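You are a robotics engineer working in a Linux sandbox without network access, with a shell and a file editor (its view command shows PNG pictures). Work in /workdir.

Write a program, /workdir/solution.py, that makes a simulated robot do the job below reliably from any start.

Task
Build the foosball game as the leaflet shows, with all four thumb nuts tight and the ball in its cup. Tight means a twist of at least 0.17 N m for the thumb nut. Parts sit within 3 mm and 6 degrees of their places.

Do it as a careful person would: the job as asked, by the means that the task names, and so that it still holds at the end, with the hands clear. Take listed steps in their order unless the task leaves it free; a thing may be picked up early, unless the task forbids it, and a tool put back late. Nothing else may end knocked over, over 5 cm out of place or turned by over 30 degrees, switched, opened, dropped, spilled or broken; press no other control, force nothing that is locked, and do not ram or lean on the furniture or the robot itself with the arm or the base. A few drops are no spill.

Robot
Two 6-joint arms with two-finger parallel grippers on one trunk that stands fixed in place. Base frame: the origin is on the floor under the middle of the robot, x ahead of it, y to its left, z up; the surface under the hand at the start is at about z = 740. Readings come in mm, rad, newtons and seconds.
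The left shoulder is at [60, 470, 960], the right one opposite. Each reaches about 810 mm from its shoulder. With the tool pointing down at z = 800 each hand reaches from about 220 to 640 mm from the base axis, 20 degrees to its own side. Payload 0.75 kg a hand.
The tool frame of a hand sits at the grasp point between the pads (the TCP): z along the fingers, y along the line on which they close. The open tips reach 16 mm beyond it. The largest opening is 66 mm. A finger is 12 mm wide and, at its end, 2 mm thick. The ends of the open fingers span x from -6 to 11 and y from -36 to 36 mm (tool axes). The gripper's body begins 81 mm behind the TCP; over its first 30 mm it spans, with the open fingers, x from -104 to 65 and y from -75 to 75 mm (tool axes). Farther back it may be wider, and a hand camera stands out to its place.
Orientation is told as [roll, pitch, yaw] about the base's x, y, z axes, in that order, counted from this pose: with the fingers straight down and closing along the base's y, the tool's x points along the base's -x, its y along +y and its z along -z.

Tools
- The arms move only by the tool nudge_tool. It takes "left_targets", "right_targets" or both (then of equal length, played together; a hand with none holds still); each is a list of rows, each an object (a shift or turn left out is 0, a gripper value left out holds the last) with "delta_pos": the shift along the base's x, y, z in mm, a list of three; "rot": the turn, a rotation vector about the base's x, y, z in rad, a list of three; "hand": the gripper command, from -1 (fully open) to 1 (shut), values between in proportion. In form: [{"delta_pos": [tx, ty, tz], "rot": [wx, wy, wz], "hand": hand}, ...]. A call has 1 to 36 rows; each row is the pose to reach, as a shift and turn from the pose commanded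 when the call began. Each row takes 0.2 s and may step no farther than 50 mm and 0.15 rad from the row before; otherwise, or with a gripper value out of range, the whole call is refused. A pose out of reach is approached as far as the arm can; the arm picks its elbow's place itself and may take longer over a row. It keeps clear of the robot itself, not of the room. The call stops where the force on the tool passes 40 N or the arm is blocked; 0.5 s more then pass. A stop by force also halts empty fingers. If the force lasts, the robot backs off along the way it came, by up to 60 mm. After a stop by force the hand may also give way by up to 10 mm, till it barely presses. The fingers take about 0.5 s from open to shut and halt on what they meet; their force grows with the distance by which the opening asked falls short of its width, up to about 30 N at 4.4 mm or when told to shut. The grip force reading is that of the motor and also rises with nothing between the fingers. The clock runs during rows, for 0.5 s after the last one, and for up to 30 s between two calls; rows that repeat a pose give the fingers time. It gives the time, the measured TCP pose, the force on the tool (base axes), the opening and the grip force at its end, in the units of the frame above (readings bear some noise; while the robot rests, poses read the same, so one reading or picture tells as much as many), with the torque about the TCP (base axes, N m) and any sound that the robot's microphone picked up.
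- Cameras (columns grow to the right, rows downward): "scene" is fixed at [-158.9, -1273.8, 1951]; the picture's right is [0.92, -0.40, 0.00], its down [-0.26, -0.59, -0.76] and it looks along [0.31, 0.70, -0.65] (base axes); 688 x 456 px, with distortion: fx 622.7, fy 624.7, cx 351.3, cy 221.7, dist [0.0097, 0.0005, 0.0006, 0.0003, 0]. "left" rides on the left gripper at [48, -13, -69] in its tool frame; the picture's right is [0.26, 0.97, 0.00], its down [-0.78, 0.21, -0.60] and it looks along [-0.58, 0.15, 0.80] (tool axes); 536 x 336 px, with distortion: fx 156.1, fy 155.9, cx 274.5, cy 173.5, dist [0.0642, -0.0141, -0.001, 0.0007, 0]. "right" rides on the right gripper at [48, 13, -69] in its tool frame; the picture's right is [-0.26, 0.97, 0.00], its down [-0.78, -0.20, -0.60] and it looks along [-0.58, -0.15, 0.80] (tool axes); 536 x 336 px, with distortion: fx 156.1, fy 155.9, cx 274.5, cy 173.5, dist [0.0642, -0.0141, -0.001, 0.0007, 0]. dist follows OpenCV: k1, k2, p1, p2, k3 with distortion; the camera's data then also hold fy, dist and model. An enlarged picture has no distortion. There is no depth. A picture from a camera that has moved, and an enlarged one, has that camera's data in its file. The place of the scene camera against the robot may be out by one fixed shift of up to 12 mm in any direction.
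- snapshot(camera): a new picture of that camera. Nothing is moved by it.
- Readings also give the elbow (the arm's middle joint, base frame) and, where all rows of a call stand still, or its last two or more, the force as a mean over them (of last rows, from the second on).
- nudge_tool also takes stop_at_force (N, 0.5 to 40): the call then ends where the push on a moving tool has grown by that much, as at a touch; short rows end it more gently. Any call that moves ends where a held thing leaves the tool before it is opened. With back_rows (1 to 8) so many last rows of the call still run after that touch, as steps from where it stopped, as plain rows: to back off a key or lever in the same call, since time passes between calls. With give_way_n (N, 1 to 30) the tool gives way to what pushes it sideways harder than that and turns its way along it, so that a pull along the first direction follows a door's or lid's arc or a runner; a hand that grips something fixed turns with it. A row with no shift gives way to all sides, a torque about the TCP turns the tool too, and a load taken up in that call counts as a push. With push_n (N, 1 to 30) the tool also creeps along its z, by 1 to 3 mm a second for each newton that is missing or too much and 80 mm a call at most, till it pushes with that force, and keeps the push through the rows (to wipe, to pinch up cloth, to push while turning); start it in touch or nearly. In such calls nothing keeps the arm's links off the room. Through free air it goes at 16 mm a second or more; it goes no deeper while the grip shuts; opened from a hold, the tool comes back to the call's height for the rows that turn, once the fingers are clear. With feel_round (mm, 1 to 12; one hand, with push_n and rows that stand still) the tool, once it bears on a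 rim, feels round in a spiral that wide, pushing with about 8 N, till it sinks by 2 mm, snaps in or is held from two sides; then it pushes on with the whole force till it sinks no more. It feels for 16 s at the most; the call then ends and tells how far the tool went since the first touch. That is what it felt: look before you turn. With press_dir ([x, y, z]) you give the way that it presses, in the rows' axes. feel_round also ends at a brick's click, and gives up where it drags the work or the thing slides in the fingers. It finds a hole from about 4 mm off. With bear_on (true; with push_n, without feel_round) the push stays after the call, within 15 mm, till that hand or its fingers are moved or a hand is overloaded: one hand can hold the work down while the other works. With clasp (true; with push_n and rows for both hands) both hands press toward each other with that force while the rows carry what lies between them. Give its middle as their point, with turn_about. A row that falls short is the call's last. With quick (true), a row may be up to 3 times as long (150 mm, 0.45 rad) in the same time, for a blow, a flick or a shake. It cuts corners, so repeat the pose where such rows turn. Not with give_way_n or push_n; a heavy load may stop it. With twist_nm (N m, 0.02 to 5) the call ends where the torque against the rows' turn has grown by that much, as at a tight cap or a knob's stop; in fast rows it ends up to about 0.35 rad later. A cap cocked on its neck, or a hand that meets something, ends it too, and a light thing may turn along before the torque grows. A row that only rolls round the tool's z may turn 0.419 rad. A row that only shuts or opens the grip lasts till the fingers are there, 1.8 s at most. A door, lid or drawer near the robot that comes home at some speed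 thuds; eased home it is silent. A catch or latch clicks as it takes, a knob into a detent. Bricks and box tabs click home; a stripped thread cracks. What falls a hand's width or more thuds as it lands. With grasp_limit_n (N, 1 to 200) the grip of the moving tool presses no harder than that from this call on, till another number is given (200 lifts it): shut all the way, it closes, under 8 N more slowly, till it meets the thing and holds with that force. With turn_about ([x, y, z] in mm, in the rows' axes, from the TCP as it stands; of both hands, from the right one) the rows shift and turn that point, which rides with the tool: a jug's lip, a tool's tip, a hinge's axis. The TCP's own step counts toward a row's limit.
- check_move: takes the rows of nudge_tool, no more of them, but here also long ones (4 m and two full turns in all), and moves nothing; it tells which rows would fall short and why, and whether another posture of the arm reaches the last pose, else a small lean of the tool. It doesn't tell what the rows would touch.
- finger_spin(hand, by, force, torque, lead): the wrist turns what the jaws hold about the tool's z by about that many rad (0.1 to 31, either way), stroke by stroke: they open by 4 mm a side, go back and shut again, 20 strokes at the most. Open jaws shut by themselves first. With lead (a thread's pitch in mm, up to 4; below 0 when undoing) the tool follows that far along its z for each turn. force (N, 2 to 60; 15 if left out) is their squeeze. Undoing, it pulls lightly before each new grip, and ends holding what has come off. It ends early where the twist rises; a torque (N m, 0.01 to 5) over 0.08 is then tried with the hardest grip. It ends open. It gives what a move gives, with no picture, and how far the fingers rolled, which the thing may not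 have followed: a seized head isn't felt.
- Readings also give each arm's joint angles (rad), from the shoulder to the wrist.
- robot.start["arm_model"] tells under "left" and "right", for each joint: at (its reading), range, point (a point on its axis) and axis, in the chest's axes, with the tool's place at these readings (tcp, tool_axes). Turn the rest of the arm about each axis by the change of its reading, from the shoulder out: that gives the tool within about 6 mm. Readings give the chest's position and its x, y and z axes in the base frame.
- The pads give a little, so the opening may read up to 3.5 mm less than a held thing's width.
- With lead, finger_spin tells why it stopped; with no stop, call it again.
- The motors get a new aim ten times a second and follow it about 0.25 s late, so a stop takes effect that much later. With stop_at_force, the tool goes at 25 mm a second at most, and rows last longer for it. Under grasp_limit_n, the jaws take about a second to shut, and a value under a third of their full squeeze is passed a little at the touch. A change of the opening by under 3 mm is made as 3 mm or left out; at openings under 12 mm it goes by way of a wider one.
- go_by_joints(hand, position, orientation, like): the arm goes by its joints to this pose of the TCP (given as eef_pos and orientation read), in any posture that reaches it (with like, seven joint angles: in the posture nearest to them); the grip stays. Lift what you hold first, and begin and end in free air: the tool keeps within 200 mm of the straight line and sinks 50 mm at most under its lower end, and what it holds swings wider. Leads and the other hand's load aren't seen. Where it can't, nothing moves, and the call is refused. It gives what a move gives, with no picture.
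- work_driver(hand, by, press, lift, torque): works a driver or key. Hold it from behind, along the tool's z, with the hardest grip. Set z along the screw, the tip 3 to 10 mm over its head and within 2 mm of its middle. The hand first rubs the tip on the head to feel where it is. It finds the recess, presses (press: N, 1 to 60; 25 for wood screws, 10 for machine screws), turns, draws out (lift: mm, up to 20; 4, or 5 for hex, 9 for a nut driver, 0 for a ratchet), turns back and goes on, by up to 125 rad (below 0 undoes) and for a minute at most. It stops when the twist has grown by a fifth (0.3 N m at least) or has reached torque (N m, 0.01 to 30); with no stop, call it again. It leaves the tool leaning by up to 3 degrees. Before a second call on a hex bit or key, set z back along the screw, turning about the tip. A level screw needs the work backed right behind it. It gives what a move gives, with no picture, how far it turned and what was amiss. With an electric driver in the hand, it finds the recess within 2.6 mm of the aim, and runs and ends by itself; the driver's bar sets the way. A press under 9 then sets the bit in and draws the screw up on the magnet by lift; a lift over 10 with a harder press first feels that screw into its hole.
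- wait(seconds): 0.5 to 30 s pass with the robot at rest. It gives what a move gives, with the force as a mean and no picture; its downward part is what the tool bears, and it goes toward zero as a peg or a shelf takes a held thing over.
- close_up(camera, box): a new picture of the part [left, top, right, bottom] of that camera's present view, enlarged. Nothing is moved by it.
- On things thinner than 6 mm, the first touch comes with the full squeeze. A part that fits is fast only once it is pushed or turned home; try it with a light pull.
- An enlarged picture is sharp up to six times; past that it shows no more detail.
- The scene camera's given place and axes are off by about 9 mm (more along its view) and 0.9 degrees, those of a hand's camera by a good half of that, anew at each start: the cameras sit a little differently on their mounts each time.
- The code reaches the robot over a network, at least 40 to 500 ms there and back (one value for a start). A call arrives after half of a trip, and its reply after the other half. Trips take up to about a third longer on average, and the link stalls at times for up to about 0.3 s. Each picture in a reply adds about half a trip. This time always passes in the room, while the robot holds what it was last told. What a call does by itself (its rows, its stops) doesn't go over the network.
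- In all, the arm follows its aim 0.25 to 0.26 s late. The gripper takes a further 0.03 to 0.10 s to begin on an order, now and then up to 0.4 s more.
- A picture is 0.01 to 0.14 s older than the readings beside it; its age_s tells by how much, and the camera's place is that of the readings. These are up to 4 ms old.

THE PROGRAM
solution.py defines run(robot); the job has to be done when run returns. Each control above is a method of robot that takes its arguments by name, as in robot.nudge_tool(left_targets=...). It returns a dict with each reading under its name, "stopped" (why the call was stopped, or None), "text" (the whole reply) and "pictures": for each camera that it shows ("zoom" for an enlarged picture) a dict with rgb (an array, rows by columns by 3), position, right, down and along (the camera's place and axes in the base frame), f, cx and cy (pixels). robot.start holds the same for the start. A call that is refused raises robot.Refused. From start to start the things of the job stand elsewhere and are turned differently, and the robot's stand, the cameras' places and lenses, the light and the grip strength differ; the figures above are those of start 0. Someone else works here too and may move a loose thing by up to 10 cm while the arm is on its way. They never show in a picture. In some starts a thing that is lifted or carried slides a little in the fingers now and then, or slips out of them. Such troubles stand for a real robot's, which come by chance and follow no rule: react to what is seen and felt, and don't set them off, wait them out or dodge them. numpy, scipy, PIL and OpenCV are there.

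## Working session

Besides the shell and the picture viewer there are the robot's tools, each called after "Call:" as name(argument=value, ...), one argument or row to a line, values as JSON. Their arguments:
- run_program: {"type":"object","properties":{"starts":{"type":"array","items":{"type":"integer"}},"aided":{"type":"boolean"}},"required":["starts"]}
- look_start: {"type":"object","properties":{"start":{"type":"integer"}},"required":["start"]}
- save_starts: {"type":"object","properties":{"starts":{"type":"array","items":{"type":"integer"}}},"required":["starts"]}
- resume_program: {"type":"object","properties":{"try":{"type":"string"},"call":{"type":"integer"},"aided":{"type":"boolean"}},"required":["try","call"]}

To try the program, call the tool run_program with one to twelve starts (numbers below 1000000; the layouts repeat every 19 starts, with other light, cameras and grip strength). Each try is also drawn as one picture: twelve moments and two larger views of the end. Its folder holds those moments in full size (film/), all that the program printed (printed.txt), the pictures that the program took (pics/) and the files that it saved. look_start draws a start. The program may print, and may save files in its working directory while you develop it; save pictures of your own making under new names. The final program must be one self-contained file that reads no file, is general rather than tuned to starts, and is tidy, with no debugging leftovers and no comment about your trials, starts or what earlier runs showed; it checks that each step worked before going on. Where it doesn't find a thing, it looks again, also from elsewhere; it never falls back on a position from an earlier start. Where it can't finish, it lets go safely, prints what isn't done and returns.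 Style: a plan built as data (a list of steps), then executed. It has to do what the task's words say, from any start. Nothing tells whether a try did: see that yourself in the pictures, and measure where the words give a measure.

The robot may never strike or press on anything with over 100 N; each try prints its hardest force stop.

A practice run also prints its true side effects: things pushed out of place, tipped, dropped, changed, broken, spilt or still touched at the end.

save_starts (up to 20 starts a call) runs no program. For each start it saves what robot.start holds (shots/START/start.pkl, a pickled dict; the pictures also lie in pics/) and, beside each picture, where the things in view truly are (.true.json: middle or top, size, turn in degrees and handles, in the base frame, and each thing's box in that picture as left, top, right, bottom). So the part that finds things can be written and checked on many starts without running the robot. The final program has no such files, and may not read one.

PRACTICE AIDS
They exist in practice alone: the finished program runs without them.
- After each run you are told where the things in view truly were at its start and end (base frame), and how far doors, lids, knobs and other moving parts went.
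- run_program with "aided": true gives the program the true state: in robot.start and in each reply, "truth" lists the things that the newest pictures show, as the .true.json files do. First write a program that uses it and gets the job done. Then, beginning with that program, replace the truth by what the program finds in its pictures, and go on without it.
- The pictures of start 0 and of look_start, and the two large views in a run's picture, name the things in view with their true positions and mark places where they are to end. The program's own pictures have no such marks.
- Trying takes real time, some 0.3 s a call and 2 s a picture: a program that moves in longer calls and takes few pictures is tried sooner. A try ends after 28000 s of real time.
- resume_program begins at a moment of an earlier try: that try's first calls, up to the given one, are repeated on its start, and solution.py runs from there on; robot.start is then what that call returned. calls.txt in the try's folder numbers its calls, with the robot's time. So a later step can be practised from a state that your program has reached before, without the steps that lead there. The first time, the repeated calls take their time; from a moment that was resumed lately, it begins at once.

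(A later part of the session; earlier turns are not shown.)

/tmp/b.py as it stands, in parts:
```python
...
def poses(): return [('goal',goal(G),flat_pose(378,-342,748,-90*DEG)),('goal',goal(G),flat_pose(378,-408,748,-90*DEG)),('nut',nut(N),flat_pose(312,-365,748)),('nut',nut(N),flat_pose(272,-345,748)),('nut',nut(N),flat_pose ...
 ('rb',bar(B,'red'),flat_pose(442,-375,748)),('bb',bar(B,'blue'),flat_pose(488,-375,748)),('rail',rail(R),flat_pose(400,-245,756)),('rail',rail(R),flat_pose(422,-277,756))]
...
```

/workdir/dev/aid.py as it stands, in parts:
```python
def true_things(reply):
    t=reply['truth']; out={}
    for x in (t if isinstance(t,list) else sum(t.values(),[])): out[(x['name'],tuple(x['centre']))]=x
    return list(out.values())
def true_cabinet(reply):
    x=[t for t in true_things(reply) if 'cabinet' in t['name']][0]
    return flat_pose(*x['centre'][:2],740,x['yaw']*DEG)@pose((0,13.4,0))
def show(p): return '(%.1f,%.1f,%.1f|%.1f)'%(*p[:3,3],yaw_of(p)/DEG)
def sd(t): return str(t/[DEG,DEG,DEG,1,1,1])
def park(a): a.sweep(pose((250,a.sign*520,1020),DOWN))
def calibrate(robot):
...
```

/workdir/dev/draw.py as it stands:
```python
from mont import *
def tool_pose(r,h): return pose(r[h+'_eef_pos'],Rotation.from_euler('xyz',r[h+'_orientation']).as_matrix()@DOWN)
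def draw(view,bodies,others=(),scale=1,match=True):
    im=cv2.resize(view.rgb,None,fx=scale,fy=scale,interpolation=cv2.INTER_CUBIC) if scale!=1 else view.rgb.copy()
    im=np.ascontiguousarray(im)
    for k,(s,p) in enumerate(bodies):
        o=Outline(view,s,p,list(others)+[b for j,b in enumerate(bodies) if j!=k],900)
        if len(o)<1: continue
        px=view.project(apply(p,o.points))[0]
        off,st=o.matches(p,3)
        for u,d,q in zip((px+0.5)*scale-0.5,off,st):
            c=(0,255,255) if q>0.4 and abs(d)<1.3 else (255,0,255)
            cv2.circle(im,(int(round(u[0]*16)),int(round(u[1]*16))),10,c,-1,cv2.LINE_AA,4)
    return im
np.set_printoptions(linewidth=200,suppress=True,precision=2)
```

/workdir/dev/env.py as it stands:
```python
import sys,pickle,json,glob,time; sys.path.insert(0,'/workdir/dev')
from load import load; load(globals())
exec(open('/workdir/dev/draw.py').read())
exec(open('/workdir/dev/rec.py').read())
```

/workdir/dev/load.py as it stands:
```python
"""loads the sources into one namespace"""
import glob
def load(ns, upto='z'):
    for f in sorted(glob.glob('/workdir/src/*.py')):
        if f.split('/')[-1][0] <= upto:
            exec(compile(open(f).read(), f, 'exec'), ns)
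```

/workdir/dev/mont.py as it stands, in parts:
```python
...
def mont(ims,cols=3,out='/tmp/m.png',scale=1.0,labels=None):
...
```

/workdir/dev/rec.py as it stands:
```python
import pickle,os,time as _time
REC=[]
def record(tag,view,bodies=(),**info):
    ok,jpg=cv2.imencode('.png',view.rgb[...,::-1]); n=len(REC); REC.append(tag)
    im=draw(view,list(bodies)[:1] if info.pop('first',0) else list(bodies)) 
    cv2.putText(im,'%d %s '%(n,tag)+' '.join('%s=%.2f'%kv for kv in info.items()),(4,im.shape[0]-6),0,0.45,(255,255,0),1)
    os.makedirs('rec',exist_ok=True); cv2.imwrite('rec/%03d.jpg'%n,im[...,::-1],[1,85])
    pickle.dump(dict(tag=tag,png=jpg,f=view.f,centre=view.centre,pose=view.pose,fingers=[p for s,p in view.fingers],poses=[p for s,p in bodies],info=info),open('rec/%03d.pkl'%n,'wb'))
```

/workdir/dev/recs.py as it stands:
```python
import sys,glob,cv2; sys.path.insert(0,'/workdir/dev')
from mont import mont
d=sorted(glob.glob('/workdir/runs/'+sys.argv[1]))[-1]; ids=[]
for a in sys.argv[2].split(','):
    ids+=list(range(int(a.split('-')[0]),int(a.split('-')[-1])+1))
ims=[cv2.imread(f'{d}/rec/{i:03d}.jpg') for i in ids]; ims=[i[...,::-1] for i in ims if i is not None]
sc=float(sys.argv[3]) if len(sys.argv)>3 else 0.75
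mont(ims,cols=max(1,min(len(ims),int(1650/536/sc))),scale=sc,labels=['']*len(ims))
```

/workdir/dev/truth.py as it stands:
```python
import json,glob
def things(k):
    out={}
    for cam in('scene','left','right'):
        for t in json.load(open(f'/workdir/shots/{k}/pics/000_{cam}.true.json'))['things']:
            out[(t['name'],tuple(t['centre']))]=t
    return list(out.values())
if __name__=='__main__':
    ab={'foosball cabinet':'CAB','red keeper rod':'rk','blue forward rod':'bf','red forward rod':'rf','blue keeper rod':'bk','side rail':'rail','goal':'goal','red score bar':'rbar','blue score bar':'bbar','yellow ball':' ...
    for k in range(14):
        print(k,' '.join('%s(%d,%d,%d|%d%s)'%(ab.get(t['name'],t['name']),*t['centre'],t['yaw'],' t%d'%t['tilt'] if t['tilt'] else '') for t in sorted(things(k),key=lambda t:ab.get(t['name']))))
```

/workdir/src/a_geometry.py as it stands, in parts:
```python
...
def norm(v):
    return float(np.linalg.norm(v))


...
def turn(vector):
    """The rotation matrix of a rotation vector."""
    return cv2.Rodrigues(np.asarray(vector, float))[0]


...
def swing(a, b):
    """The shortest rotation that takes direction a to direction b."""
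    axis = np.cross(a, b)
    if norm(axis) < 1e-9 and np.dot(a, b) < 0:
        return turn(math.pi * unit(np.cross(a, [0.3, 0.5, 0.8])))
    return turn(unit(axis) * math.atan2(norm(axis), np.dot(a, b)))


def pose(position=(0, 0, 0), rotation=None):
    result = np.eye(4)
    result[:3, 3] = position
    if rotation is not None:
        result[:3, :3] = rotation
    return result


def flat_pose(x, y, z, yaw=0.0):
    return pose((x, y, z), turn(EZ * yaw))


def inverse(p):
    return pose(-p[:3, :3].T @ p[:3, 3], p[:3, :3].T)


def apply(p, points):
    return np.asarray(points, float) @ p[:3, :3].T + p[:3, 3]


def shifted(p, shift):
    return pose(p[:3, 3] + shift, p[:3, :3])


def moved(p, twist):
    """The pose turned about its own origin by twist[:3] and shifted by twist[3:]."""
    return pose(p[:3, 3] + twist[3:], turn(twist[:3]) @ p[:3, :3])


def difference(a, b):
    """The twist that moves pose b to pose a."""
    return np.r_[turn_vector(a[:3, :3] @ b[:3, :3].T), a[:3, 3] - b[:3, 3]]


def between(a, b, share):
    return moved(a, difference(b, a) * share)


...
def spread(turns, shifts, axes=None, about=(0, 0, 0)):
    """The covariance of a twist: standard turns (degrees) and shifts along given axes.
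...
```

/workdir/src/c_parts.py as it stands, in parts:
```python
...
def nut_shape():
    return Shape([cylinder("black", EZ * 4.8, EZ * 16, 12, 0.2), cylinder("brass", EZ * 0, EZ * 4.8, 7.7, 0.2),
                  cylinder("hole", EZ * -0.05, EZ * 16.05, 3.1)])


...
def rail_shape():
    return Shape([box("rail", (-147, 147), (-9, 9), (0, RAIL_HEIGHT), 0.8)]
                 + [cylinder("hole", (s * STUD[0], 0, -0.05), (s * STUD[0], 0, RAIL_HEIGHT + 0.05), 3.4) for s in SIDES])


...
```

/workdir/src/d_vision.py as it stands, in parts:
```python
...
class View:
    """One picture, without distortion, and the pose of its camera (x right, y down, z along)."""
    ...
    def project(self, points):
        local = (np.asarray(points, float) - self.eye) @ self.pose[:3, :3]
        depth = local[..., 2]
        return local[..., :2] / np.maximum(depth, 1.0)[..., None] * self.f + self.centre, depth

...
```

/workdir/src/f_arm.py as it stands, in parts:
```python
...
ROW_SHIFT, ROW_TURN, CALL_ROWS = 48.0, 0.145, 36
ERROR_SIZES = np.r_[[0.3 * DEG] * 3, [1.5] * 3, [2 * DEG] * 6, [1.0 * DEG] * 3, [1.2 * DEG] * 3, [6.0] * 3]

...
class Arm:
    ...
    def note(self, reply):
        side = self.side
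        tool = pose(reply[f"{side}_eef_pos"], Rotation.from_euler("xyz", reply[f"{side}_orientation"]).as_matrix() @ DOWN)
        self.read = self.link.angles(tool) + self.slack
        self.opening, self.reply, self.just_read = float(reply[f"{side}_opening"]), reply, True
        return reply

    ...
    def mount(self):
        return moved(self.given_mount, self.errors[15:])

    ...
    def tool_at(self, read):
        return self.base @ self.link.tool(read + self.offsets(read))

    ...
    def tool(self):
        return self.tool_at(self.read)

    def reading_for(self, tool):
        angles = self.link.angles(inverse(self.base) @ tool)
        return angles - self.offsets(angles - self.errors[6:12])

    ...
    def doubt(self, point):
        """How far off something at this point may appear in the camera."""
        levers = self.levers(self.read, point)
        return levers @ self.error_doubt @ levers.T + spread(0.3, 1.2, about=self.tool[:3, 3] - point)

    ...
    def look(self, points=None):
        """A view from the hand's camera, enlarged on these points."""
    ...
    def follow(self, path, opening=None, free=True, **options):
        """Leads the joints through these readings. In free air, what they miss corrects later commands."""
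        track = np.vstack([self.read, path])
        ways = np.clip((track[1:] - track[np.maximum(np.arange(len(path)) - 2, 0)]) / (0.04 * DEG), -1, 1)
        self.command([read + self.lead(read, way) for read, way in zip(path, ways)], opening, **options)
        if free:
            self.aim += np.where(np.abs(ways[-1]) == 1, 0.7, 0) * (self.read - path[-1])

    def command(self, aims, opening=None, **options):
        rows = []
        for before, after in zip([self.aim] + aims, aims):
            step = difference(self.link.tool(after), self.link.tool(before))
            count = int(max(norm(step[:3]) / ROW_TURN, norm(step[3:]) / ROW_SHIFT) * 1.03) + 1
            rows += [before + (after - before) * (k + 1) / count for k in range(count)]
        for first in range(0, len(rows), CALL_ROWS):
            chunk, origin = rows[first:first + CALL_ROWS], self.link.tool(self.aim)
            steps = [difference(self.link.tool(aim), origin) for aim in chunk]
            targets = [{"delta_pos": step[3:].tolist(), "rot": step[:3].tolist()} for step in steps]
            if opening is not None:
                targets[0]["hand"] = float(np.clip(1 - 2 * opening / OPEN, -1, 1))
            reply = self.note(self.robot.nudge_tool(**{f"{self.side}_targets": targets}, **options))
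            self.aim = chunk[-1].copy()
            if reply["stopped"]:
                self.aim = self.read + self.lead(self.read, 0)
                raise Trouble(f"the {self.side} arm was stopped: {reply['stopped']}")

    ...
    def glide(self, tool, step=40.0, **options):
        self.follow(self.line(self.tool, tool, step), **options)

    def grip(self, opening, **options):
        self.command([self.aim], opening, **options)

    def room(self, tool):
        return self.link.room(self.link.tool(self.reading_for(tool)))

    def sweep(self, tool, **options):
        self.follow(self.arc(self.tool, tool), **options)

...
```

View /tmp/m.png

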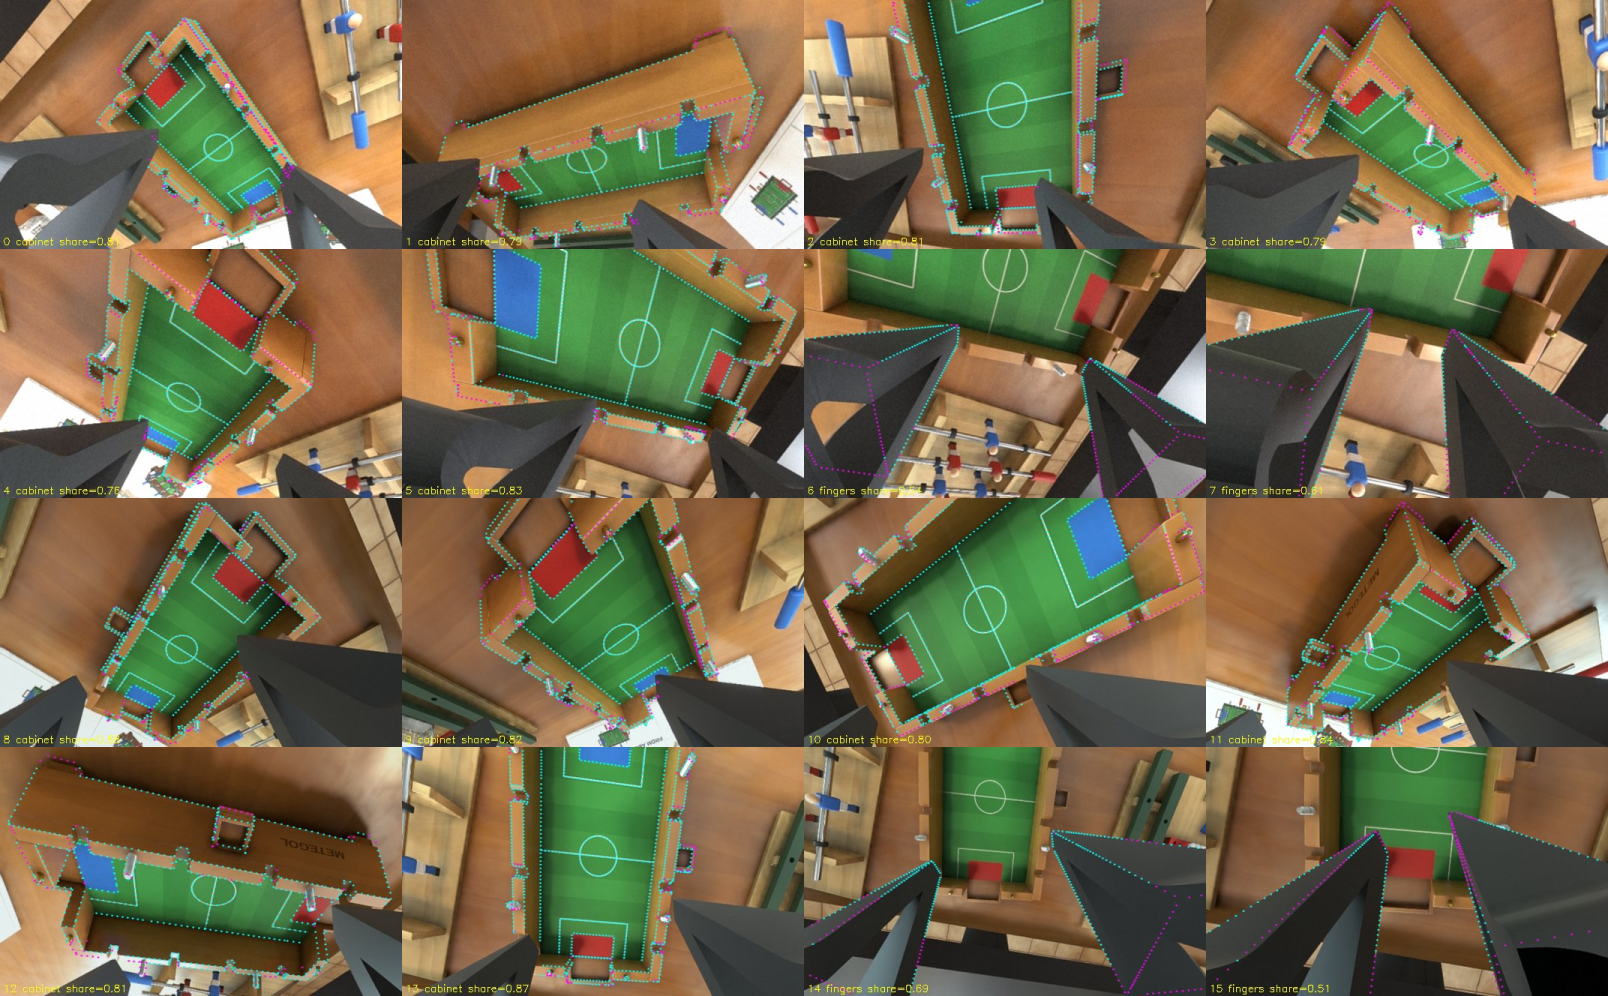

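```bash
cd /workdir; cat > /tmp/t.py <<'E'
exec(open('/workdir/dev/env.py').read()); exec(open('/workdir/dev/aid.py').read())
import truth
for k in (0,6,7,9,12):
    class R: start=pickle.load(open(f'shots/{k}/start.pkl','rb'))
    SS=pickle.load(open(f'runs/010_start{k}/sight.pkl','rb'))
    R.start['truth']=truth.things(k); C0=true_cabinet(R.start)
    for h in('left','right'):
        a=Arm(R,h); D=[s for s in SS if s[0]==h and not s[4]]
        q=np.array([a.reading_for(pose((250,a.sign*520,1020),DOWN))]+[s[1] for s in D]); W=np.sign(np.diff(q,axis=0))
        out=[]
        for mode in('plain','play','scale','both'):
            def res(x,raw=False):
                a.errors=x[:21]*ERROR_SIZES; r=[]
                for s,w in zip(D,W):
                    Z=s[2].copy(); 
                    if mode in('scale','both'): Z[2,3]*=1+0.01*x[27]
                    T=a.tool_at(s[1]-(w*x[21:27]*0.2*DEG if mode in('play','both') else 0))
                    m=difference(C0,T@a.mount@Z); r.append(m/[DEG,DEG,DEG,1,1,1] if raw else np.linalg.cholesky(s[3]).T@m)
                return np.array(r) if raw else np.r_[np.ravel(r),x]
            s=least_squares(res,np.zeros(28)); out.append('%s %.1f'%(mode,2*s.cost))
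        print(k,h,out,'play',s.x[21:27]*0.2,'scale',s.x[27].round(2))
E
python /tmp/t.py
```

```text
0 left ['plain 21.6', 'play 17.4', 'scale 21.6', 'both 17.3'] play [ 0.01  0.02  0.02  0.11 -0.07  0.01] scale -0.11
0 right ['plain 15.6', 'play 14.9', 'scale 15.2', 'both 14.7'] play [-0.01  0.01 -0.01  0.03 -0.01  0.  ] scale 0.31
6 left ['plain 98.9', 'play 51.5', 'scale 97.2', 'both 48.3'] play [ 0.09  0.1   0.08  0.3  -0.15  0.21] scale -1.11
6 right ['plain 61.6', 'play 52.2', 'scale 59.8', 'both 50.5'] play [ 0.04  0.06  0.03  0.13 -0.01  0.05] scale 0.77
7 left ['plain 18.0', 'play 17.0', 'scale 17.3', 'both 16.6'] play [ 0.    0.01 -0.   -0.01 -0.03 -0.03] scale 0.4
7 right ['plain 22.0', 'play 19.5', 'scale 21.5', 'both 18.8'] play [-0.03 -0.03 -0.13 -0.04 -0.07  0.03] scale 0.47
9 left ['plain 27.0', 'play 24.6', 'scale 26.9', 'both 24.6'] play [0.   0.03 0.08 0.04 0.02 0.  ] scale -0.1
9 right ['plain 18.7', 'play 17.4', 'scale 18.7', 'both 17.3'] play [-0.01  0.01  0.04  0.    0.04  0.01] scale -0.23
12 left ['plain 38.8', 'play 34.8', 'scale 38.1', 'both 34.7'] play [-0.    0.02 -0.04  0.09 -0.09 -0.04] scale 0.2
12 right ['plain 19.3', 'play 16.8', 'scale 19.3', 'both 16.7'] play [-0.03  0.03 -0.01 -0.06 -0.    0.03] scale 0.12
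```

```bash
cd /workdir; sed -i 's/\[1.2 \* DEG\] \* 3, \[6.0\] \* 3\]/[0.8 * DEG] * 3, [6.0, 6.0, 9.0]]/' src/f_arm.py
cat >> dev/aid.py <<'E'
def st(a,tag=''):
    r=a.reply; h=a.side; print(tag,show(a.tool),'F',r[h+'_ft_force'],r[h+'_moment'],'o',r[h+'_opening'],r[h+'_grip_force'],r['stopped'] or '',r.get('sound',''))
def cab(a,C,extra=spread((0.3,0.3,3),(6,6,1)),others=(),near=None):
    v=a.look(apply(C,CABINET.corners) if near is None else near); f=fit([v],CABINET,C,a.doubt(C[:3,3])+extra,others); record('cab',v,[(CABINET,f.pose)],share=f.share); return f
E
cat > solution.py <<'E'
exec(open('/workdir/dev/env.py').read()); exec(open('/workdir/dev/aid.py').read())
def run(robot):
    arms,c=calibrate(robot); C=c.cabinet
    pickle.dump(([(a.errors,a.error_doubt) for a in arms],C),open('cal.pkl','wb'))
    opts=[(a.room(C@flat_pose(x,s*79,72,y)@pose(rotation=DOWN))-abs(x)*0.5-10*abs(a.reading_for(C@flat_pose(x,s*79,72,y)@pose(rotation=DOWN))[5]),i,flat_pose(x,s*79,72,y)@pose(rotation=DOWN)) for i,a in enumerate(arms) for s in(-1,1) for x in (-15,0,15,-125,125) for y in(0,math.pi)]
    _,i,G=max(opts,key=lambda o:o[0]); a=arms[i]; print(a.side,G[:3,3])
    a.sweep(shifted(C@G,EZ*110),opening=40); a.glide(shifted(C@G,EZ*50)); C=cab(a,C).pose; print(show(C))
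    a.glide(C@G,15); st(a,'at'); print(sd(difference(a.tool,C@G)))
    a.grip(0); st(a,'shut'); C=cab(a,C).pose; print(show(C)); C0=C; G=inverse(C)@a.tool
    for tag,twist in (('x',(0,0,0,-25,0,0)),('y',(0,0,0,-25,20*a.sign,0)),('turn',(0,0,20*DEG,-25,0,0)),('turn',(0,0,40*DEG,-25,0,0)),('back',(0,0,0,-25,0,0)),('lift',(0,0,0,-25,0,12)),('down',(0,0,0,-25,0,0)),('turn',(0,0,-40*DEG,-25,0,0))):
        want=moved(C0,np.array(twist,float)); W=inverse(C)@a.tool
        path=[a.reading_for(between(C,want,k/10)@W) for k in range(1,11)]
        a.follow(path,free=False); st(a,tag); f=cab(a,a.tool@inverse(W),spread((1,1,6),(3,3,2),about=a.tool[:3,3]-want[:3,3])); C=f.pose
        print('   ',show(C),'%.2f'%f.share,'slip',sd(difference(C,a.tool@inverse(G))),'arm',sd(difference(a.tool,want@W)))
    a.grip(40); a.glide(shifted(a.tool,EZ*100)); print(show(cab(a,C).pose)); park(a)
E
```

```text
(no output)
```

Call:
run_program(
  starts=[0,7],
  aided=true,
)

```text
start 0: the program ran to its end; ended at 105 s after 64 calls; force stops 0; side effects: none; picture: runs/011_start0/film.png
truly, at the start (base frame, mm): foosball cabinet middle [446.0, -6.0, 791.0], turned -179.0 degrees; red keeper rod middle [369.0, 383.0, 787.0], turned -90.0 degrees; blue forward rod middle [403.0, 444.0, 771.0], turned -79.0 degrees; red forward rod middle [369.0, 278.0, 787.0], turned -90.0 degrees; blue keeper rod middle [415.0, 225.0, 787.0], turned 90.0 degrees; side rail middle [468.0, -196.0, 746.0], turned 1.0 degrees; goal middle [378.0, -340.0, 773.0], turned -90.0 degrees; red score bar middle [442.0, -373.0, 760.0], turned 0.0 degrees; side rail middle [400.0, -287.0, 762.0], turned 0.0 degrees; goal middle [378.0, -406.0, 773.0], turned -90.0 degrees; blue score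 bar middle [488.0, -373.0, 760.0], turned 0.0 degrees; yellow ball middle [535.0, -370.0, 758.0], turned -90.0 degrees; thumb nut middle [308.0, -450.0, 750.0], turned -9.0 degrees; thumb nut middle [272.0, -398.0, 756.0], turned -90.0 degrees; thumb nut middle [317.0, -342.0, 756.0], turned -90.0 degrees; thumb nut middle [543.0, -448.0, 751.0], turned 123.0 degrees
truly, at the end (base frame, mm): foosball cabinet middle [390.0, -4.0, 791.0], turned -175.0 degrees; red keeper rod middle [369.0, 383.0, 787.0], turned -90.0 degrees; blue forward rod middle [403.0, 444.0, 771.0], turned -79.0 degrees; red forward rod middle [369.0, 278.0, 787.0], turned -90.0 degrees; blue keeper rod middle [415.0, 225.0, 787.0], turned 90.0 degrees; side rail middle [468.0, -196.0, 746.0], turned 1.0 degrees; goal middle [378.0, -340.0, 773.0], turned -90.0 degrees; red score bar middle [442.0, -373.0, 760.0], turned 0.0 degrees; side rail middle [400.0, -287.0, 762.0], turned 0.0 degrees; goal middle [378.0, -406.0, 773.0], turned -90.0 degrees; blue score bar middle [488.0, -373.0, 760.0], turned 0.0 degrees; yellow ball middle [535.0, -370.0, 758.0], turned -90.0 degrees; thumb nut middle [308.0, -450.0, 750.0], turned -9.0 degrees; thumb nut middle [272.0, -398.0, 756.0], turned -90.0 degrees; thumb nut middle [317.0, -342.0, 756.0], turned -90.0 degrees; thumb nut middle [543.0, -448.0, 751.0], turned 123.0 degrees
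right [ 0. 79. 72.]
(445.7,-22.0,740.1|-179.3)
at (448.5,-103.3,812.5|-55.7) F [2.3, 1.6, 2.9] [-0.15, 0.29, -0.02] o 40.1 0.1  
[ 0.03  0.22  0.13  1.63 -2.02  0.7 ]
shut (447.8,-102.5,811.5|-106.3) F [2.7, 2.3, 5.7] [0.17, 0.17, -0.06] o 11.9 29.8  
(445.7,-23.4,740.1|-179.4)
x (432.9,-110.9,812.2|71.5) F [18.7, 14.3, -5.5] [-0.3, 0.22, -0.19] o 11.9 30.3  
    (434.4,-31.7,740.2|178.1) 0.76 slip [-0.12  0.56 -0.31 -0.04 -0.15 -0.4 ] arm [ 0.2  -0.57 -2.18  9.91 -8.41  0.22]
y (423.9,-122.8,812.0|80.6) F [16.0, 15.1, -5.2] [-0.2, 0.41, -0.24] o 11.9 30.1  
    (425.2,-43.2,740.4|178.6) 0.78 slip [-0.54  1.1  -0.49 -0.2  -0.58 -0.92] arm [ 0.44 -0.53 -1.84  1.45  0.03  0.17]
turn (451.5,-105.1,807.8|149.0) F [-10.5, -12.1, -0.3] [-0.26, 0.18, -0.43] o 14.3 29.6  
    (437.4,-27.4,740.7|-172.8) 0.76 slip [ -0.37   0.41 -10.3   10.11   1.78   4.26] arm [-0.55  0.62 -3.55  2.71 -7.37 -4.22]
turn (482.8,-87.1,807.0|141.9) F [-12.4, -12.3, -0.9] [0.57, -0.08, -0.97] o 18.7 29.6  
    (448.7,-16.4,741.4|-159.4) 0.65 slip [ -1.54   0.16 -23.32  21.46  12.66   5.24] arm [ 0.55  0.07 -6.93  7.48 -6.48 -0.28]
back (440.3,-110.4,804.1|76.3) F [18.8, 12.4, -6.7] [-0.35, 0.09, -0.24] o 11.9 29.8  
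    (433.4,-34.0,743.7|178.9) 0.11 slip [ -0.38   0.32 -22.2   21.76   1.61  10.54] arm [-0.03 -0.77 -2.76 10.83 -9.19 -1.23]
lift (435.2,-108.1,806.0|-70.4) F [-11.6, -13.7, -0.1] [-0.05, -0.61, -0.17] o 11.9 30.2  
    (426.0,-33.2,747.9|-179.6) 0.11 slip [ -1.24  -0.33 -20.54  20.47   1.39  13.3 ] arm [-0.8   0.04 -1.84  4.45 -8.87 -6.57]
down (435.7,-109.2,803.6|-157.0) F [0.9, -3.7, 20.7] [-0.75, 0.13, 0.1] o 11.9 30.4  
    (427.2,-33.7,746.9|177.0) 0.09 slip [ -1.52  -0.26 -23.28  19.92   0.6   14.17] arm [-0.56 -0.07 -0.79  5.87 -9.42  6.63]
turn (396.6,-100.3,801.9|65.3) F [14.6, 7.0, 1.6] [-1.18, 0.4, 0.8] o 16.3 30.1  
    (433.6,-33.1,747.1|144.9) 0.08 slip [ -1.15   1.2  -22.72  18.43 -11.93  14.64] arm [ -0.47  -1.77   3.7   13.64 -10.07   6.46]
(431.1,-42.2,748.8|144.0)

start 7: the program crashed; ended at 96 s after 59 calls; force stops 1, the hardest at 40 N; side effects: mg cabinet is still touched; picture: runs/011_start7/film.png
truly, at the start (base frame, mm): foosball cabinet middle [420.0, -17.0, 791.0], turned -90.0 degrees; red keeper rod middle [370.0, 399.0, 787.0], turned -93.0 degrees; blue forward rod middle [413.0, 343.0, 787.0], turned 87.0 degrees; red forward rod middle [364.0, 294.0, 787.0], turned -93.0 degrees; blue keeper rod middle [407.0, 238.0, 787.0], turned 87.0 degrees; side rail middle [400.0, -243.0, 762.0], turned 0.0 degrees; goal middle [378.0, -340.0, 773.0], turned -90.0 degrees; red score bar middle [442.0, -373.0, 760.0], turned 0.0 degrees; side rail middle [422.0, -275.0, 762.0], turned 0.0 degrees; goal middle [378.0, -406.0, 773.0], turned -90.0 degrees; blue score bar middle [488.0, -373.0, 760.0], turned 0.0 degrees; yellow ball middle [535.0, -370.0, 758.0], turned -90.0 degrees; thumb nut middle [272.0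, -342.0, 756.0], turned -90.0 degrees; thumb nut middle [273.0, -454.0, 748.0], turned 12.0 degrees; thumb nut middle [533.0, -438.0, 756.0], turned 117.0 degrees; thumb nut middle [312.0, -362.0, 756.0], turned 71.0 degrees
truly, at the end (base frame, mm): foosball cabinet middle [407.0, 5.0, 791.0], turned -76.0 degrees; red keeper rod middle [370.0, 399.0, 787.0], turned -93.0 degrees; blue forward rod middle [413.0, 343.0, 787.0], turned 87.0 degrees; red forward rod middle [364.0, 294.0, 787.0], turned -93.0 degrees; blue keeper rod middle [407.0, 238.0, 787.0], turned 87.0 degrees; side rail middle [400.0, -243.0, 762.0], turned 0.0 degrees; goal middle [378.0, -340.0, 773.0], turned -90.0 degrees; side rail middle [422.0, -275.0, 762.0], turned 0.0 degrees; goal middle [378.0, -406.0, 773.0], turned -90.0 degrees; blue score bar middle [488.0, -373.0, 760.0], turned 0.0 degrees; yellow ball middle [535.0, -370.0, 758.0], turned -90.0 degrees; thumb nut middle [272.0, -342.0, 756.0], turned -90.0 degrees; thumb nut middle [273.0, -454.0, 748.0], turned 12.0 degrees; thumb nut middle [533.0, -438.0, 756.0], turned 117.0 degrees; thumb nut middle [312.0, -362.0, 756.0], turned 71.0 degrees; foosball parts board middle [400.0, -330.0, 748.0], turned -90.0 degrees
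7.6) F [16.7, 18.3, -4.9] [-0.33, 0.17, 0.13] o 15.2 21.2  
    (418.4,-21.4,740.0|-90.7) 0.76 slip [-0.18  0.6   0.43 -0.61  0.54 -1.13] arm [ 0.15 -0.69 -0.35 13.28 -4.77  0.28]
y (325.3,-33.3,813.5|-22.6) F [12.2, 19.2, -5.0] [-0.27, 0.19, 0.13] o 15.2 21.2  
    (406.6,-32.4,740.1|-89.6) 0.75 slip [-0.45  0.7   0.73 -0.84  0.81 -1.14] arm [ 0.27 -0.13  0.92  1.84  2.5   0.07]
turn (323.4,-39.5,813.9|64.6) F [2.6, 8.0, -7.0] [0.18, -0.23, -0.55] o 17.9 20.8  
    (405.7,-35.6,740.2|-85.9) 0.73 slip [ -0.98   0.33 -11.22   2.72 -17.79  -0.74] arm [ 0.29  0.43 -3.13 -3.7   3.49  0.49]
turn (330.4,-59.1,815.1|132.5) F [1.0, 10.5, -0.8] [0.19, 0.68, -0.92] o 25.4 21.4  
    (399.6,-19.0,743.3|-62.9) 0.12 slip [ -0.35   0.16 -18.95  13.39 -20.21   0.75] arm [  0.47   0.51  -4.32 -10.19   8.44   1.93]
back (342.0,-33.6,813.4|71.7) F [-7.4, -21.3, 8.7] [-0.24, -0.03, 0.3] o 15.2 20.7  
    (423.0,-36.5,740.5|-96.7) 0.10 slip [ -1.14  -0.5  -24.31   5.15 -28.88   1.16] arm [ -1.34  -0.29  -0.51  14.75 -12.48   1.05]
lift (329.7,-29.8,813.6|-46.3) F [14.9, 19.0, -11.1] [-0.38, 0.02, -0.31] o 15.2 20.7  
    (413.1,-34.1,737.2|-96.2) 0.11 slip [ -3.18   1.21 -26.49   7.34 -30.49  -2.96] arm [ -1.09   0.38  -3.21   7.73  -9.36 -10.5 ]
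down (328.9,-32.4,813.7|-8.0) F [12.0, 14.8, -1.9] [-0.48, 0.56, -0.42] o 16.0 21.2  
    (413.3,-8.6,744.8|-78.4) 0.14 slip [ -0.72  -0.31 -10.37   6.71  -9.7    0.91] arm [-0.39 -0.01 -3.77  9.65 -6.05  0.24]
Traceback (most recent call last):
  File "solution.py", line 13, in run
    a.follow(path,free=False); st(a,tag); f=cab(a,a.tool@inverse(W),spread((1,1,6),(3,3,2),about=a.tool[:3,3]-want[:3,3])); C=f.pose
    ~~~~~~~~^^^^^^^^^^^^^^^^^
  File "/workdir/src/f_arm.py", line 134, in follow
    self.command([read + self.lead(read, way) for read, way in zip(path, ways)], opening, **options)
    ~~~~~~~~~~~~^^^^^^^^^^^^^^^^^^^^^^^^^^^^^^^^^^^^^^^^^^^^^^^^^^^^^^^^^^^^^^^^^^^^^^^^^^^^^^^^^^^^
  File "/workdir/src/f_arm.py", line 154, in command
    raise Trouble(f"the {self.side} arm was stopped: {reply['stopped']}")
<run_path>.Trouble: the right arm was stopped: stopped in row 8 (right hand): the force on the tool passed its limit at 40 N (the readings are from after the stop); the commanded pose is now the measured one
```

```bash
cd /workdir
sed -i 's/self.aim = self.read + self.lead(self.read, 0)/self.aim = self.read.copy()/' src/f_arm.py
cat >> dev/aid.py <<'E'
def show(p): return '(%.1f,%.1f,%.1f|%.1f)'%(*p[:3,3],math.atan2(p[1,0],p[0,0])/DEG)
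def true_pose(t,h):
    return flat_pose(*t['centre'][:2],t['foot_top_z'][0],t['yaw']*DEG)
def see(a,shape,P,extra,others=(),tag='see',near=None,grow=8):
    pts=apply(P,np.array(list(itertools.product(*zip(shape.low-grow,shape.high+grow))))) if near is None else near
    v=a.look(pts); f=fit([v],shape,P,extra,others); record(tag,v,[(shape,f.pose)]+list(others),share=f.share,first=1); return f
def settle(a,T,tol=0.5,n=3):
    for _ in range(n):
        if norm(difference(a.tool,T)[3:5])<tol: break
        a.glide(T,10)
def pick(a,shape,P,G,width,others=()):
    T=P@G; a.sweep(pose((*T[:2,3]-55*T[:2,2],930),T[:3,:3]),opening=66); a.glide(T@pose(-EZ*55))
    f=see(a,shape,P,a.doubt(P[:3,3])+spread((1,1,2),(3,3,1)),others); print('seen',show(f.pose),'%.2f'%f.share,sd(difference(f.pose,P)))
    P=f.pose; P=pose(P[:3,3],swing(P[:3,2],EZ)@P[:3,:3]); T=P@G
    a.glide(T@pose(-EZ*22),12,opening=width+14); a.glide(T,8); print('err',sd(difference(a.tool,T))); settle(a,T,1.0)
    a.grip(0); st(a,'shut'); H=inverse(a.tool)@P
    a.glide(shifted(a.tool,EZ*30),12); a.glide(pose((*a.tool[:2,3],930),a.tool[:3,:3])); st(a,'up')
    return H
def held(a,shape,H,first=True):
    P=a.tool@H; near=apply(a.tool,list(itertools.product((-30,55),(-25,25),(0,20)))) if shape.reach>40 else None
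    f=see(a,shape,P,spread((1.5,4,1.5),(2,1,2),a.tool,about=a.tool[:3,3]-P[:3,3]),tag='held',near=near)
    N=inverse(a.tool)@f.pose; print('held %.2f'%f.share,sd(difference(N,H))); return N
def place(a,shape,H,C,target,depth,others=(),push=1.5):
    T=C@target@inverse(H); a.sweep(pose((*T[:2,3],930),T[:3,:3])); a.glide(shifted(T,EZ*(depth+18)),20)
    H=held(a,shape,H); p=(C@target)[:3,3]
    v=a.look(p+np.array(list(itertools.product((-80,80),(-80,80),(-30,0))))); f=fit([v],CABINET,C,a.doubt(C[:3,3])+spread((0,0,1),(3,3,0)),[(shape,a.tool@H)]+list(others)); record('cab',v,[(CABINET,f.pose),(shape,a.tool@H)],share=f.share,first=1)
    print('cab %.2f'%f.share,sd(difference(f.pose,C))); C=f.pose; T=C@target@inverse(H)
    for dz in (depth+8,depth+2):
        a.glide(shifted(T,EZ*dz),4); print(' at',dz,sd(difference(a.tool,shifted(T,EZ*dz))))
    settle(a,shifted(T,EZ*(depth+2)))
    for dz in (depth-2,depth-5,depth/3,-push):
        if dz<-push: continue
        a.glide(shifted(T,EZ*dz),2,free=False); e=difference(a.tool,shifted(T,EZ*dz)); print(' at %.0f'%dz,sd(e),a.reply[a.side+'_ft_force'])
        if e[5]>4: break
    return H,C
E
cat > solution.py <<'E'
exec(open('/workdir/dev/env.py').read()); exec(open('/workdir/dev/aid.py').read())
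RAIL,NUT=rail_shape(),nut_shape()
def run(robot):
    arms,c=calibrate(robot); C=c.cabinet; a=arms[1]; TT=true_things(robot.start)
    P=flat_pose(400,-243,756,0)
    G=pose((0,0,12+16-9.5),turn(EY*0)@DOWN)
    H=pick(a,RAIL,P,G,18,[(RAIL,flat_pose(422,-275,756,0))])
    target=flat_pose(0,-79,81,math.pi)
    H,C=place(a,RAIL,H,C,target,22)
    a.grip(34); a.glide(shifted(a.tool,EZ*50),15); C=cab(a,C,others=[(RAIL,C@target)]).pose; f=see(a,RAIL,C@target,spread(2,3),[(CABINET,C)]); print('rail',sd(difference(inverse(C)@f.pose,target)))
    a.glide(shifted(a.tool,EZ*60)); rail=(RAIL,C@target)
    P=flat_pose(272,-342,748,0); G=pose((0,0,19),DOWN)
    H=pick(a,NUT,P,G,24)
    H,C=place(a,NUT,H,C,flat_pose(70,-79,101,math.pi/2),2,[rail],push=3)
    pickle.dump(([(a.errors,a.error_doubt,a.aim,a.slack,a.given_mount) for a in arms],C,H),open('/workdir/dev/state.pkl','wb'))
    st(a,'on stud'); held(a,NUT,H)
    a.grip(40); st(a,'open'); f=see(a,NUT,a.tool@H,spread(5,3),[rail],grow=20); print('nut',show(inverse(C)@f.pose),(inverse(C)@f.pose)[:3,2])
    for k in range(3):
        r=a.note(robot.finger_spin(hand='right',by=20,lead=1.0,torque=0.25)); print(r['text'].split('time_s')[0],[l for l in r['text'].split('\n')[-4:] if 'chest' not in l and 'allow' not in l],r['time_s']); st(a,'spun')
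        f=see(a,NUT,f.pose,spread((3,3,0),(1,1,5)),[rail],grow=20); print('nut',show(inverse(C)@f.pose),(inverse(C)@f.pose)[:3,2])
E
```

```text
(no output)
```

Call:
run_program(
  starts=[7],
  aided=true,
)

```text
start 7: the program ran to its end; ended at 199 s after 94 calls; force stops 0; side effects: mg cabinet is still touched; picture: runs/012_start7/film.png
truly, at the start (base frame, mm): foosball cabinet middle [420.0, -17.0, 791.0], turned -90.0 degrees; red keeper rod middle [370.0, 399.0, 787.0], turned -93.0 degrees; blue forward rod middle [413.0, 343.0, 787.0], turned 87.0 degrees; red forward rod middle [364.0, 294.0, 787.0], turned -93.0 degrees; blue keeper rod middle [407.0, 238.0, 787.0], turned 87.0 degrees; side rail middle [400.0, -243.0, 762.0], turned 0.0 degrees; goal middle [378.0, -340.0, 773.0], turned -90.0 degrees; red score bar middle [442.0, -373.0, 760.0], turned 0.0 degrees; side rail middle [422.0, -275.0, 762.0], turned 0.0 degrees; goal middle [378.0, -406.0, 773.0], turned -90.0 degrees; blue score bar middle [488.0, -373.0, 760.0], turned 0.0 degrees; yellow ball middle [535.0, -370.0, 758.0], turned -90.0 degrees; thumb nut middle [272.0, -342.0, 756.0], turned -90.0 degrees; thumb nut middle [273.0, -454.0, 748.0], turned 12.0 degrees; thumb nut middle [533.0, -438.0, 756.0], turned 117.0 degrees; thumb nut middle [312.0, -362.0, 756.0], turned 71.0 degrees
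truly, at the end (base frame, mm): foosball cabinet middle [420.0, -17.0, 791.0], turned -90.0 degrees; red keeper rod middle [370.0, 399.0, 787.0], turned -93.0 degrees; blue forward rod middle [413.0, 343.0, 787.0], turned 87.0 degrees; red forward rod middle [364.0, 294.0, 787.0], turned -93.0 degrees; blue keeper rod middle [407.0, 238.0, 787.0], turned 87.0 degrees; side rail middle [356.0, -16.0, 828.0], turned 90.0 degrees; goal middle [377.0, -341.0, 773.0], turned -90.0 degrees; side rail middle [421.0, -276.0, 762.0], turned 0.0 degrees; goal middle [377.0, -407.0, 773.0], turned -90.0 degrees; thumb nut middle [398.0, -50.0, 776.0], turned -152.0 degrees; thumb nut middle [273.0, -454.0, 748.0], turned 12.0 degrees; thumb nut middle [311.0, -363.0, 756.0], turned 72.0 degrees; foosball parts board middle [399.0, -331.0, 748.0], turned -90.0 degrees; rod board middle [389.0, 319.0, 769.0], turned -93.0 degrees; foosball leaflet middle [723.0, 37.0, 873.0], turned -97.0 degrees
seen (395.6,-243.1,755.7|-0.4) 0.67 [-0.03  0.47 -0.37 -4.4  -0.11 -0.26]
err [ 0.17 -0.09 -0.32  0.63  1.01 -0.24]
shut (395.0,-242.7,774.2|179.5) F [5.7, 2.6, -0.3] [-0.11, 0.31, -0.03] o 17.2 21.2  
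up (394.5,-242.0,930.2|179.6) F [0.0, 1.0, -7.2] [0.19, -0.11, -0.02] o 17.2 20.8  
held 0.45 [-0.1  -2.47  0.14 -1.57  0.26 -0.34]
cab 0.95 [-0.13  0.03 -0.04 -0.1   0.3   0.06]
 at 30 [ 0.06  0.24 -0.28  1.56 -1.56  0.51]
 at 24 [ 0.19 -0.16 -0.1   1.29 -0.19  0.9 ]
 at 20 [-0.16  0.    0.12  0.12  0.22 -0.76] [-1.0, 0.2, 3.5]
 at 17 [ 0.17  0.24 -0.11 -0.68  1.22  1.64] [11.9, 18.8, -1.5]
 at 7 [-0.    0.23 -0.18 -0.37  0.41 -0.56] [2.1, 3.5, 3.8]
 at -2 [ 0.18  0.01 -0.11  0.35  1.4   2.58] [0.0, 2.5, 7.6]
rail [ 0.2   1.19 -0.02 -1.17  0.6   1.85]
seen (267.2,-341.6,746.8|-0.0) 0.75 [-0.04  0.47 -0.03 -4.75  0.39 -1.24]
err [ 0.08 -0.22 -0.21  0.07  0.27 -0.73]
shut (266.9,-341.2,764.6|179.9) F [-0.6, 0.8, 8.0] [-0.15, 0.12, 0.06] o 23.0 21.0  
up (265.7,-342.2,929.6|-179.7) F [-0.9, -0.3, -6.7] [0.17, -0.11, 0.01] o 23.0 21.2  
held 0.51 [ 0.49  0.99  0.15  0.57  0.34 -0.05]
cab 0.87 [-0.02 -0.   -0.04  0.51  0.12 -0.08]
 at 10 [ 0.33  0.29  0.04 -0.13  0.16  0.11]
 at 4 [ 0.11 -0.01 -0.02  1.08 -0.15  0.53]
 at 0 [ 0.35 -0.23  0.1   0.8   0.93  1.91] [2.8, 4.0, 10.4]
 at -3 [ 0.52 -0.28  0.1   1.2   1.43  4.91] [2.6, 3.2, 13.6]
on stud (351.0,-84.8,860.5|179.5) F [2.6, 3.2, 13.6] [-0.37, 0.3, -0.03] o 23.0 20.6  
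held 0.47 [-0.2   0.12 -0.01 -0.17  0.02  0.19]
open (351.4,-86.5,855.5|179.6) F [1.3, 1.0, 3.9] [0.02, 0.08, -0.04] o 40.2 0.0  
nut (74.5,-78.0,102.4|90.1) [-0.04 -0.04  1.  ]
 ['fingers rolled: 1.798', 'strokes: 5', 'stopped: the arm has no room for the strokes'] 154.5
spun (349.4,-86.6,854.4|54.9) F [1.9, 2.9, 0.5] [-0.17, 0.0, 0.06] o 5.5 14.0 the arm has no room for the strokes 
nut (75.1,-78.0,108.9|90.0) [-0.01 -0.04  1.  ]
 ['fingers rolled: 0.052', 'strokes: 3', 'stopped: the arm has no room for the strokes'] 176.3
spun (350.6,-88.4,855.1|54.0) F [-1.6, -0.3, 0.1] [0.05, -0.19, 0.09] o 5.5 12.0 the arm has no room for the strokes 
nut (74.4,-77.5,101.1|90.1) [-0.01 -0.05  1.  ]
 ['fingers rolled: 0.052', 'strokes: 3', 'stopped: the arm has no room for the strokes'] 199.2
spun (350.7,-88.3,854.7|81.6) F [-2.8, -4.2, -1.2] [0.18, -0.27, 0.05] o 5.5 13.0 the arm has no room for the strokes 
nut (75.0,-77.1,100.2|90.1) [-0.02 -0.02  1.  ]
```

```bash
cd /workdir; python dev/recs.py 012_start7 16-28
```

```text
(no output)
```

View /tmp/m.png

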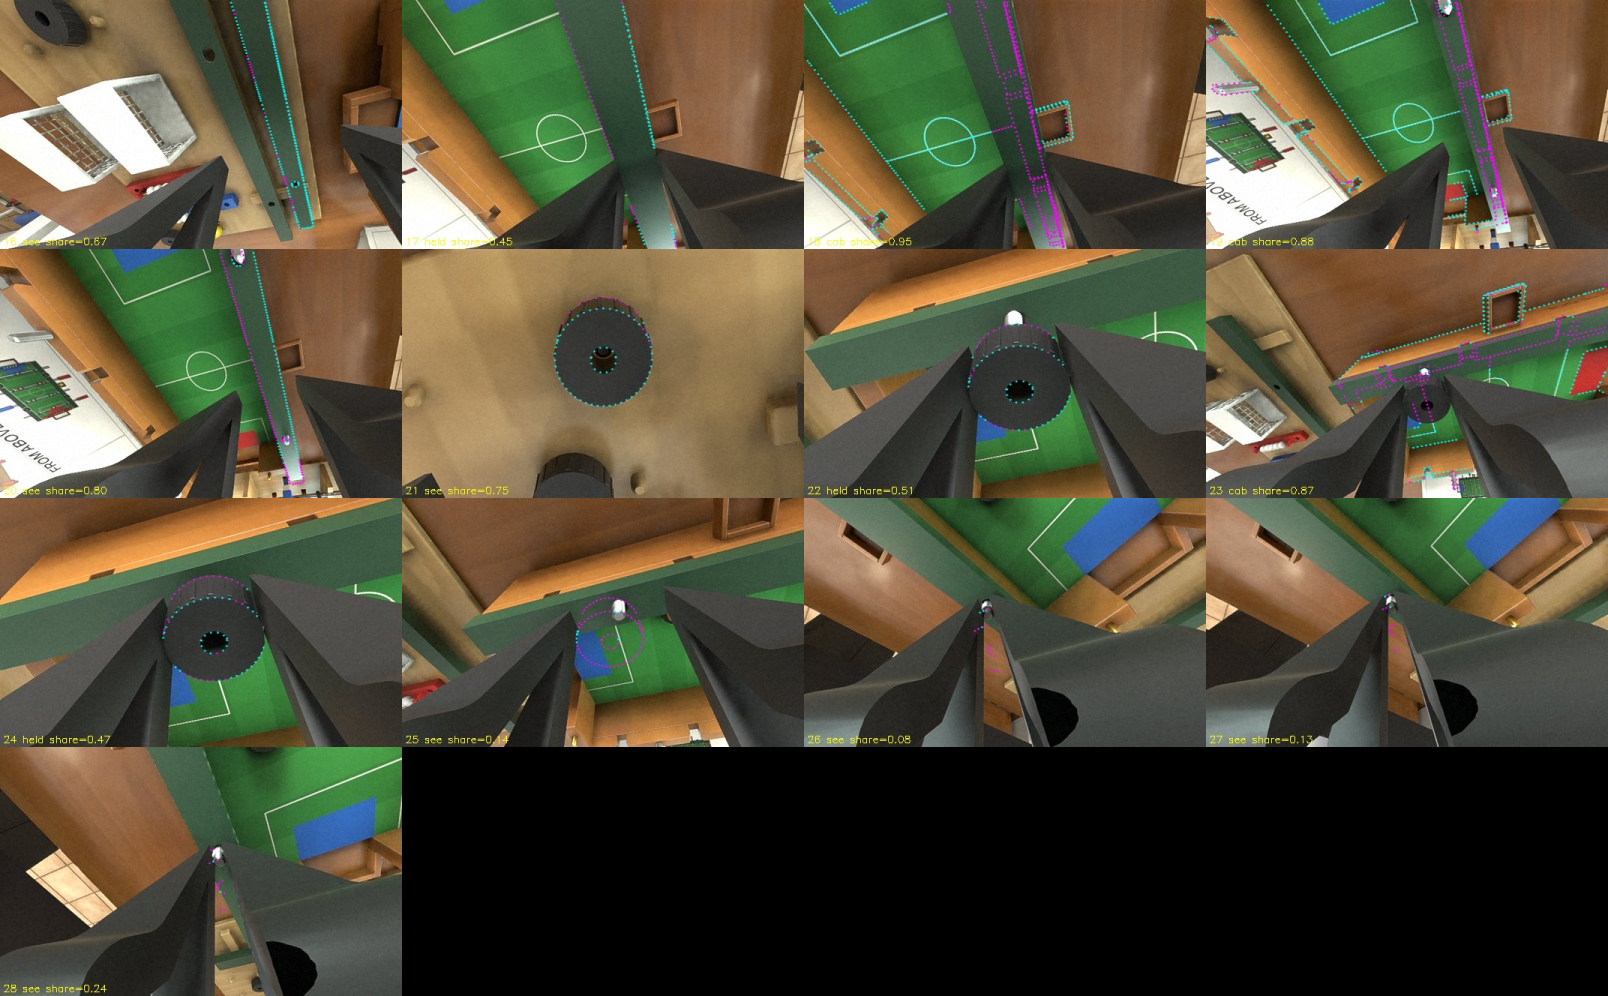

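```bash
cd /workdir; cat >> dev/draw.py <<'E'
def load_rec(run,i):
    d=pickle.load(open(sorted(glob.glob('/workdir/runs/'+run))[-1]+'/rec/%03d.pkl'%i,'rb'))
    R=d['pose'][:3,:3]; v=View(dict(rgb=cv2.imdecode(d['png'],1)[...,::-1].copy(),f=d['f'],cx=d['centre'][0],cy=d['centre'][1],right=R[:,0],down=R[:,1],along=R[:,2],position=d['pose'][:3,3]))
    v.fingers=[(FINGER_SHADOW,p) for p in d['fingers']]; v.poses=d['poses']; v.tag=d['tag']; v.info=d['info']; return v
E
python - <<'E'
exec(open('/workdir/dev/env.py').read())
N=nut_shape(); ims=[]
for i in (21,22):
    v=load_rec('012_start7',i); v.rgb=(255*(v.rgb/255.)**0.6).astype(np.uint8); c=v.project(v.poses[0][:3,3]+[0,0,10])[0].astype(int)*3
    for im in (cv2.resize(v.rgb,None,fx=3,fy=3,interpolation=2),draw(v,[(N,v.poses[0])],scale=3)): ims.append(im[c[1]-270:c[1]+230,c[0]-220:c[0]+220])
mont(ims,cols=4)
E
```

```text
(no output)
```

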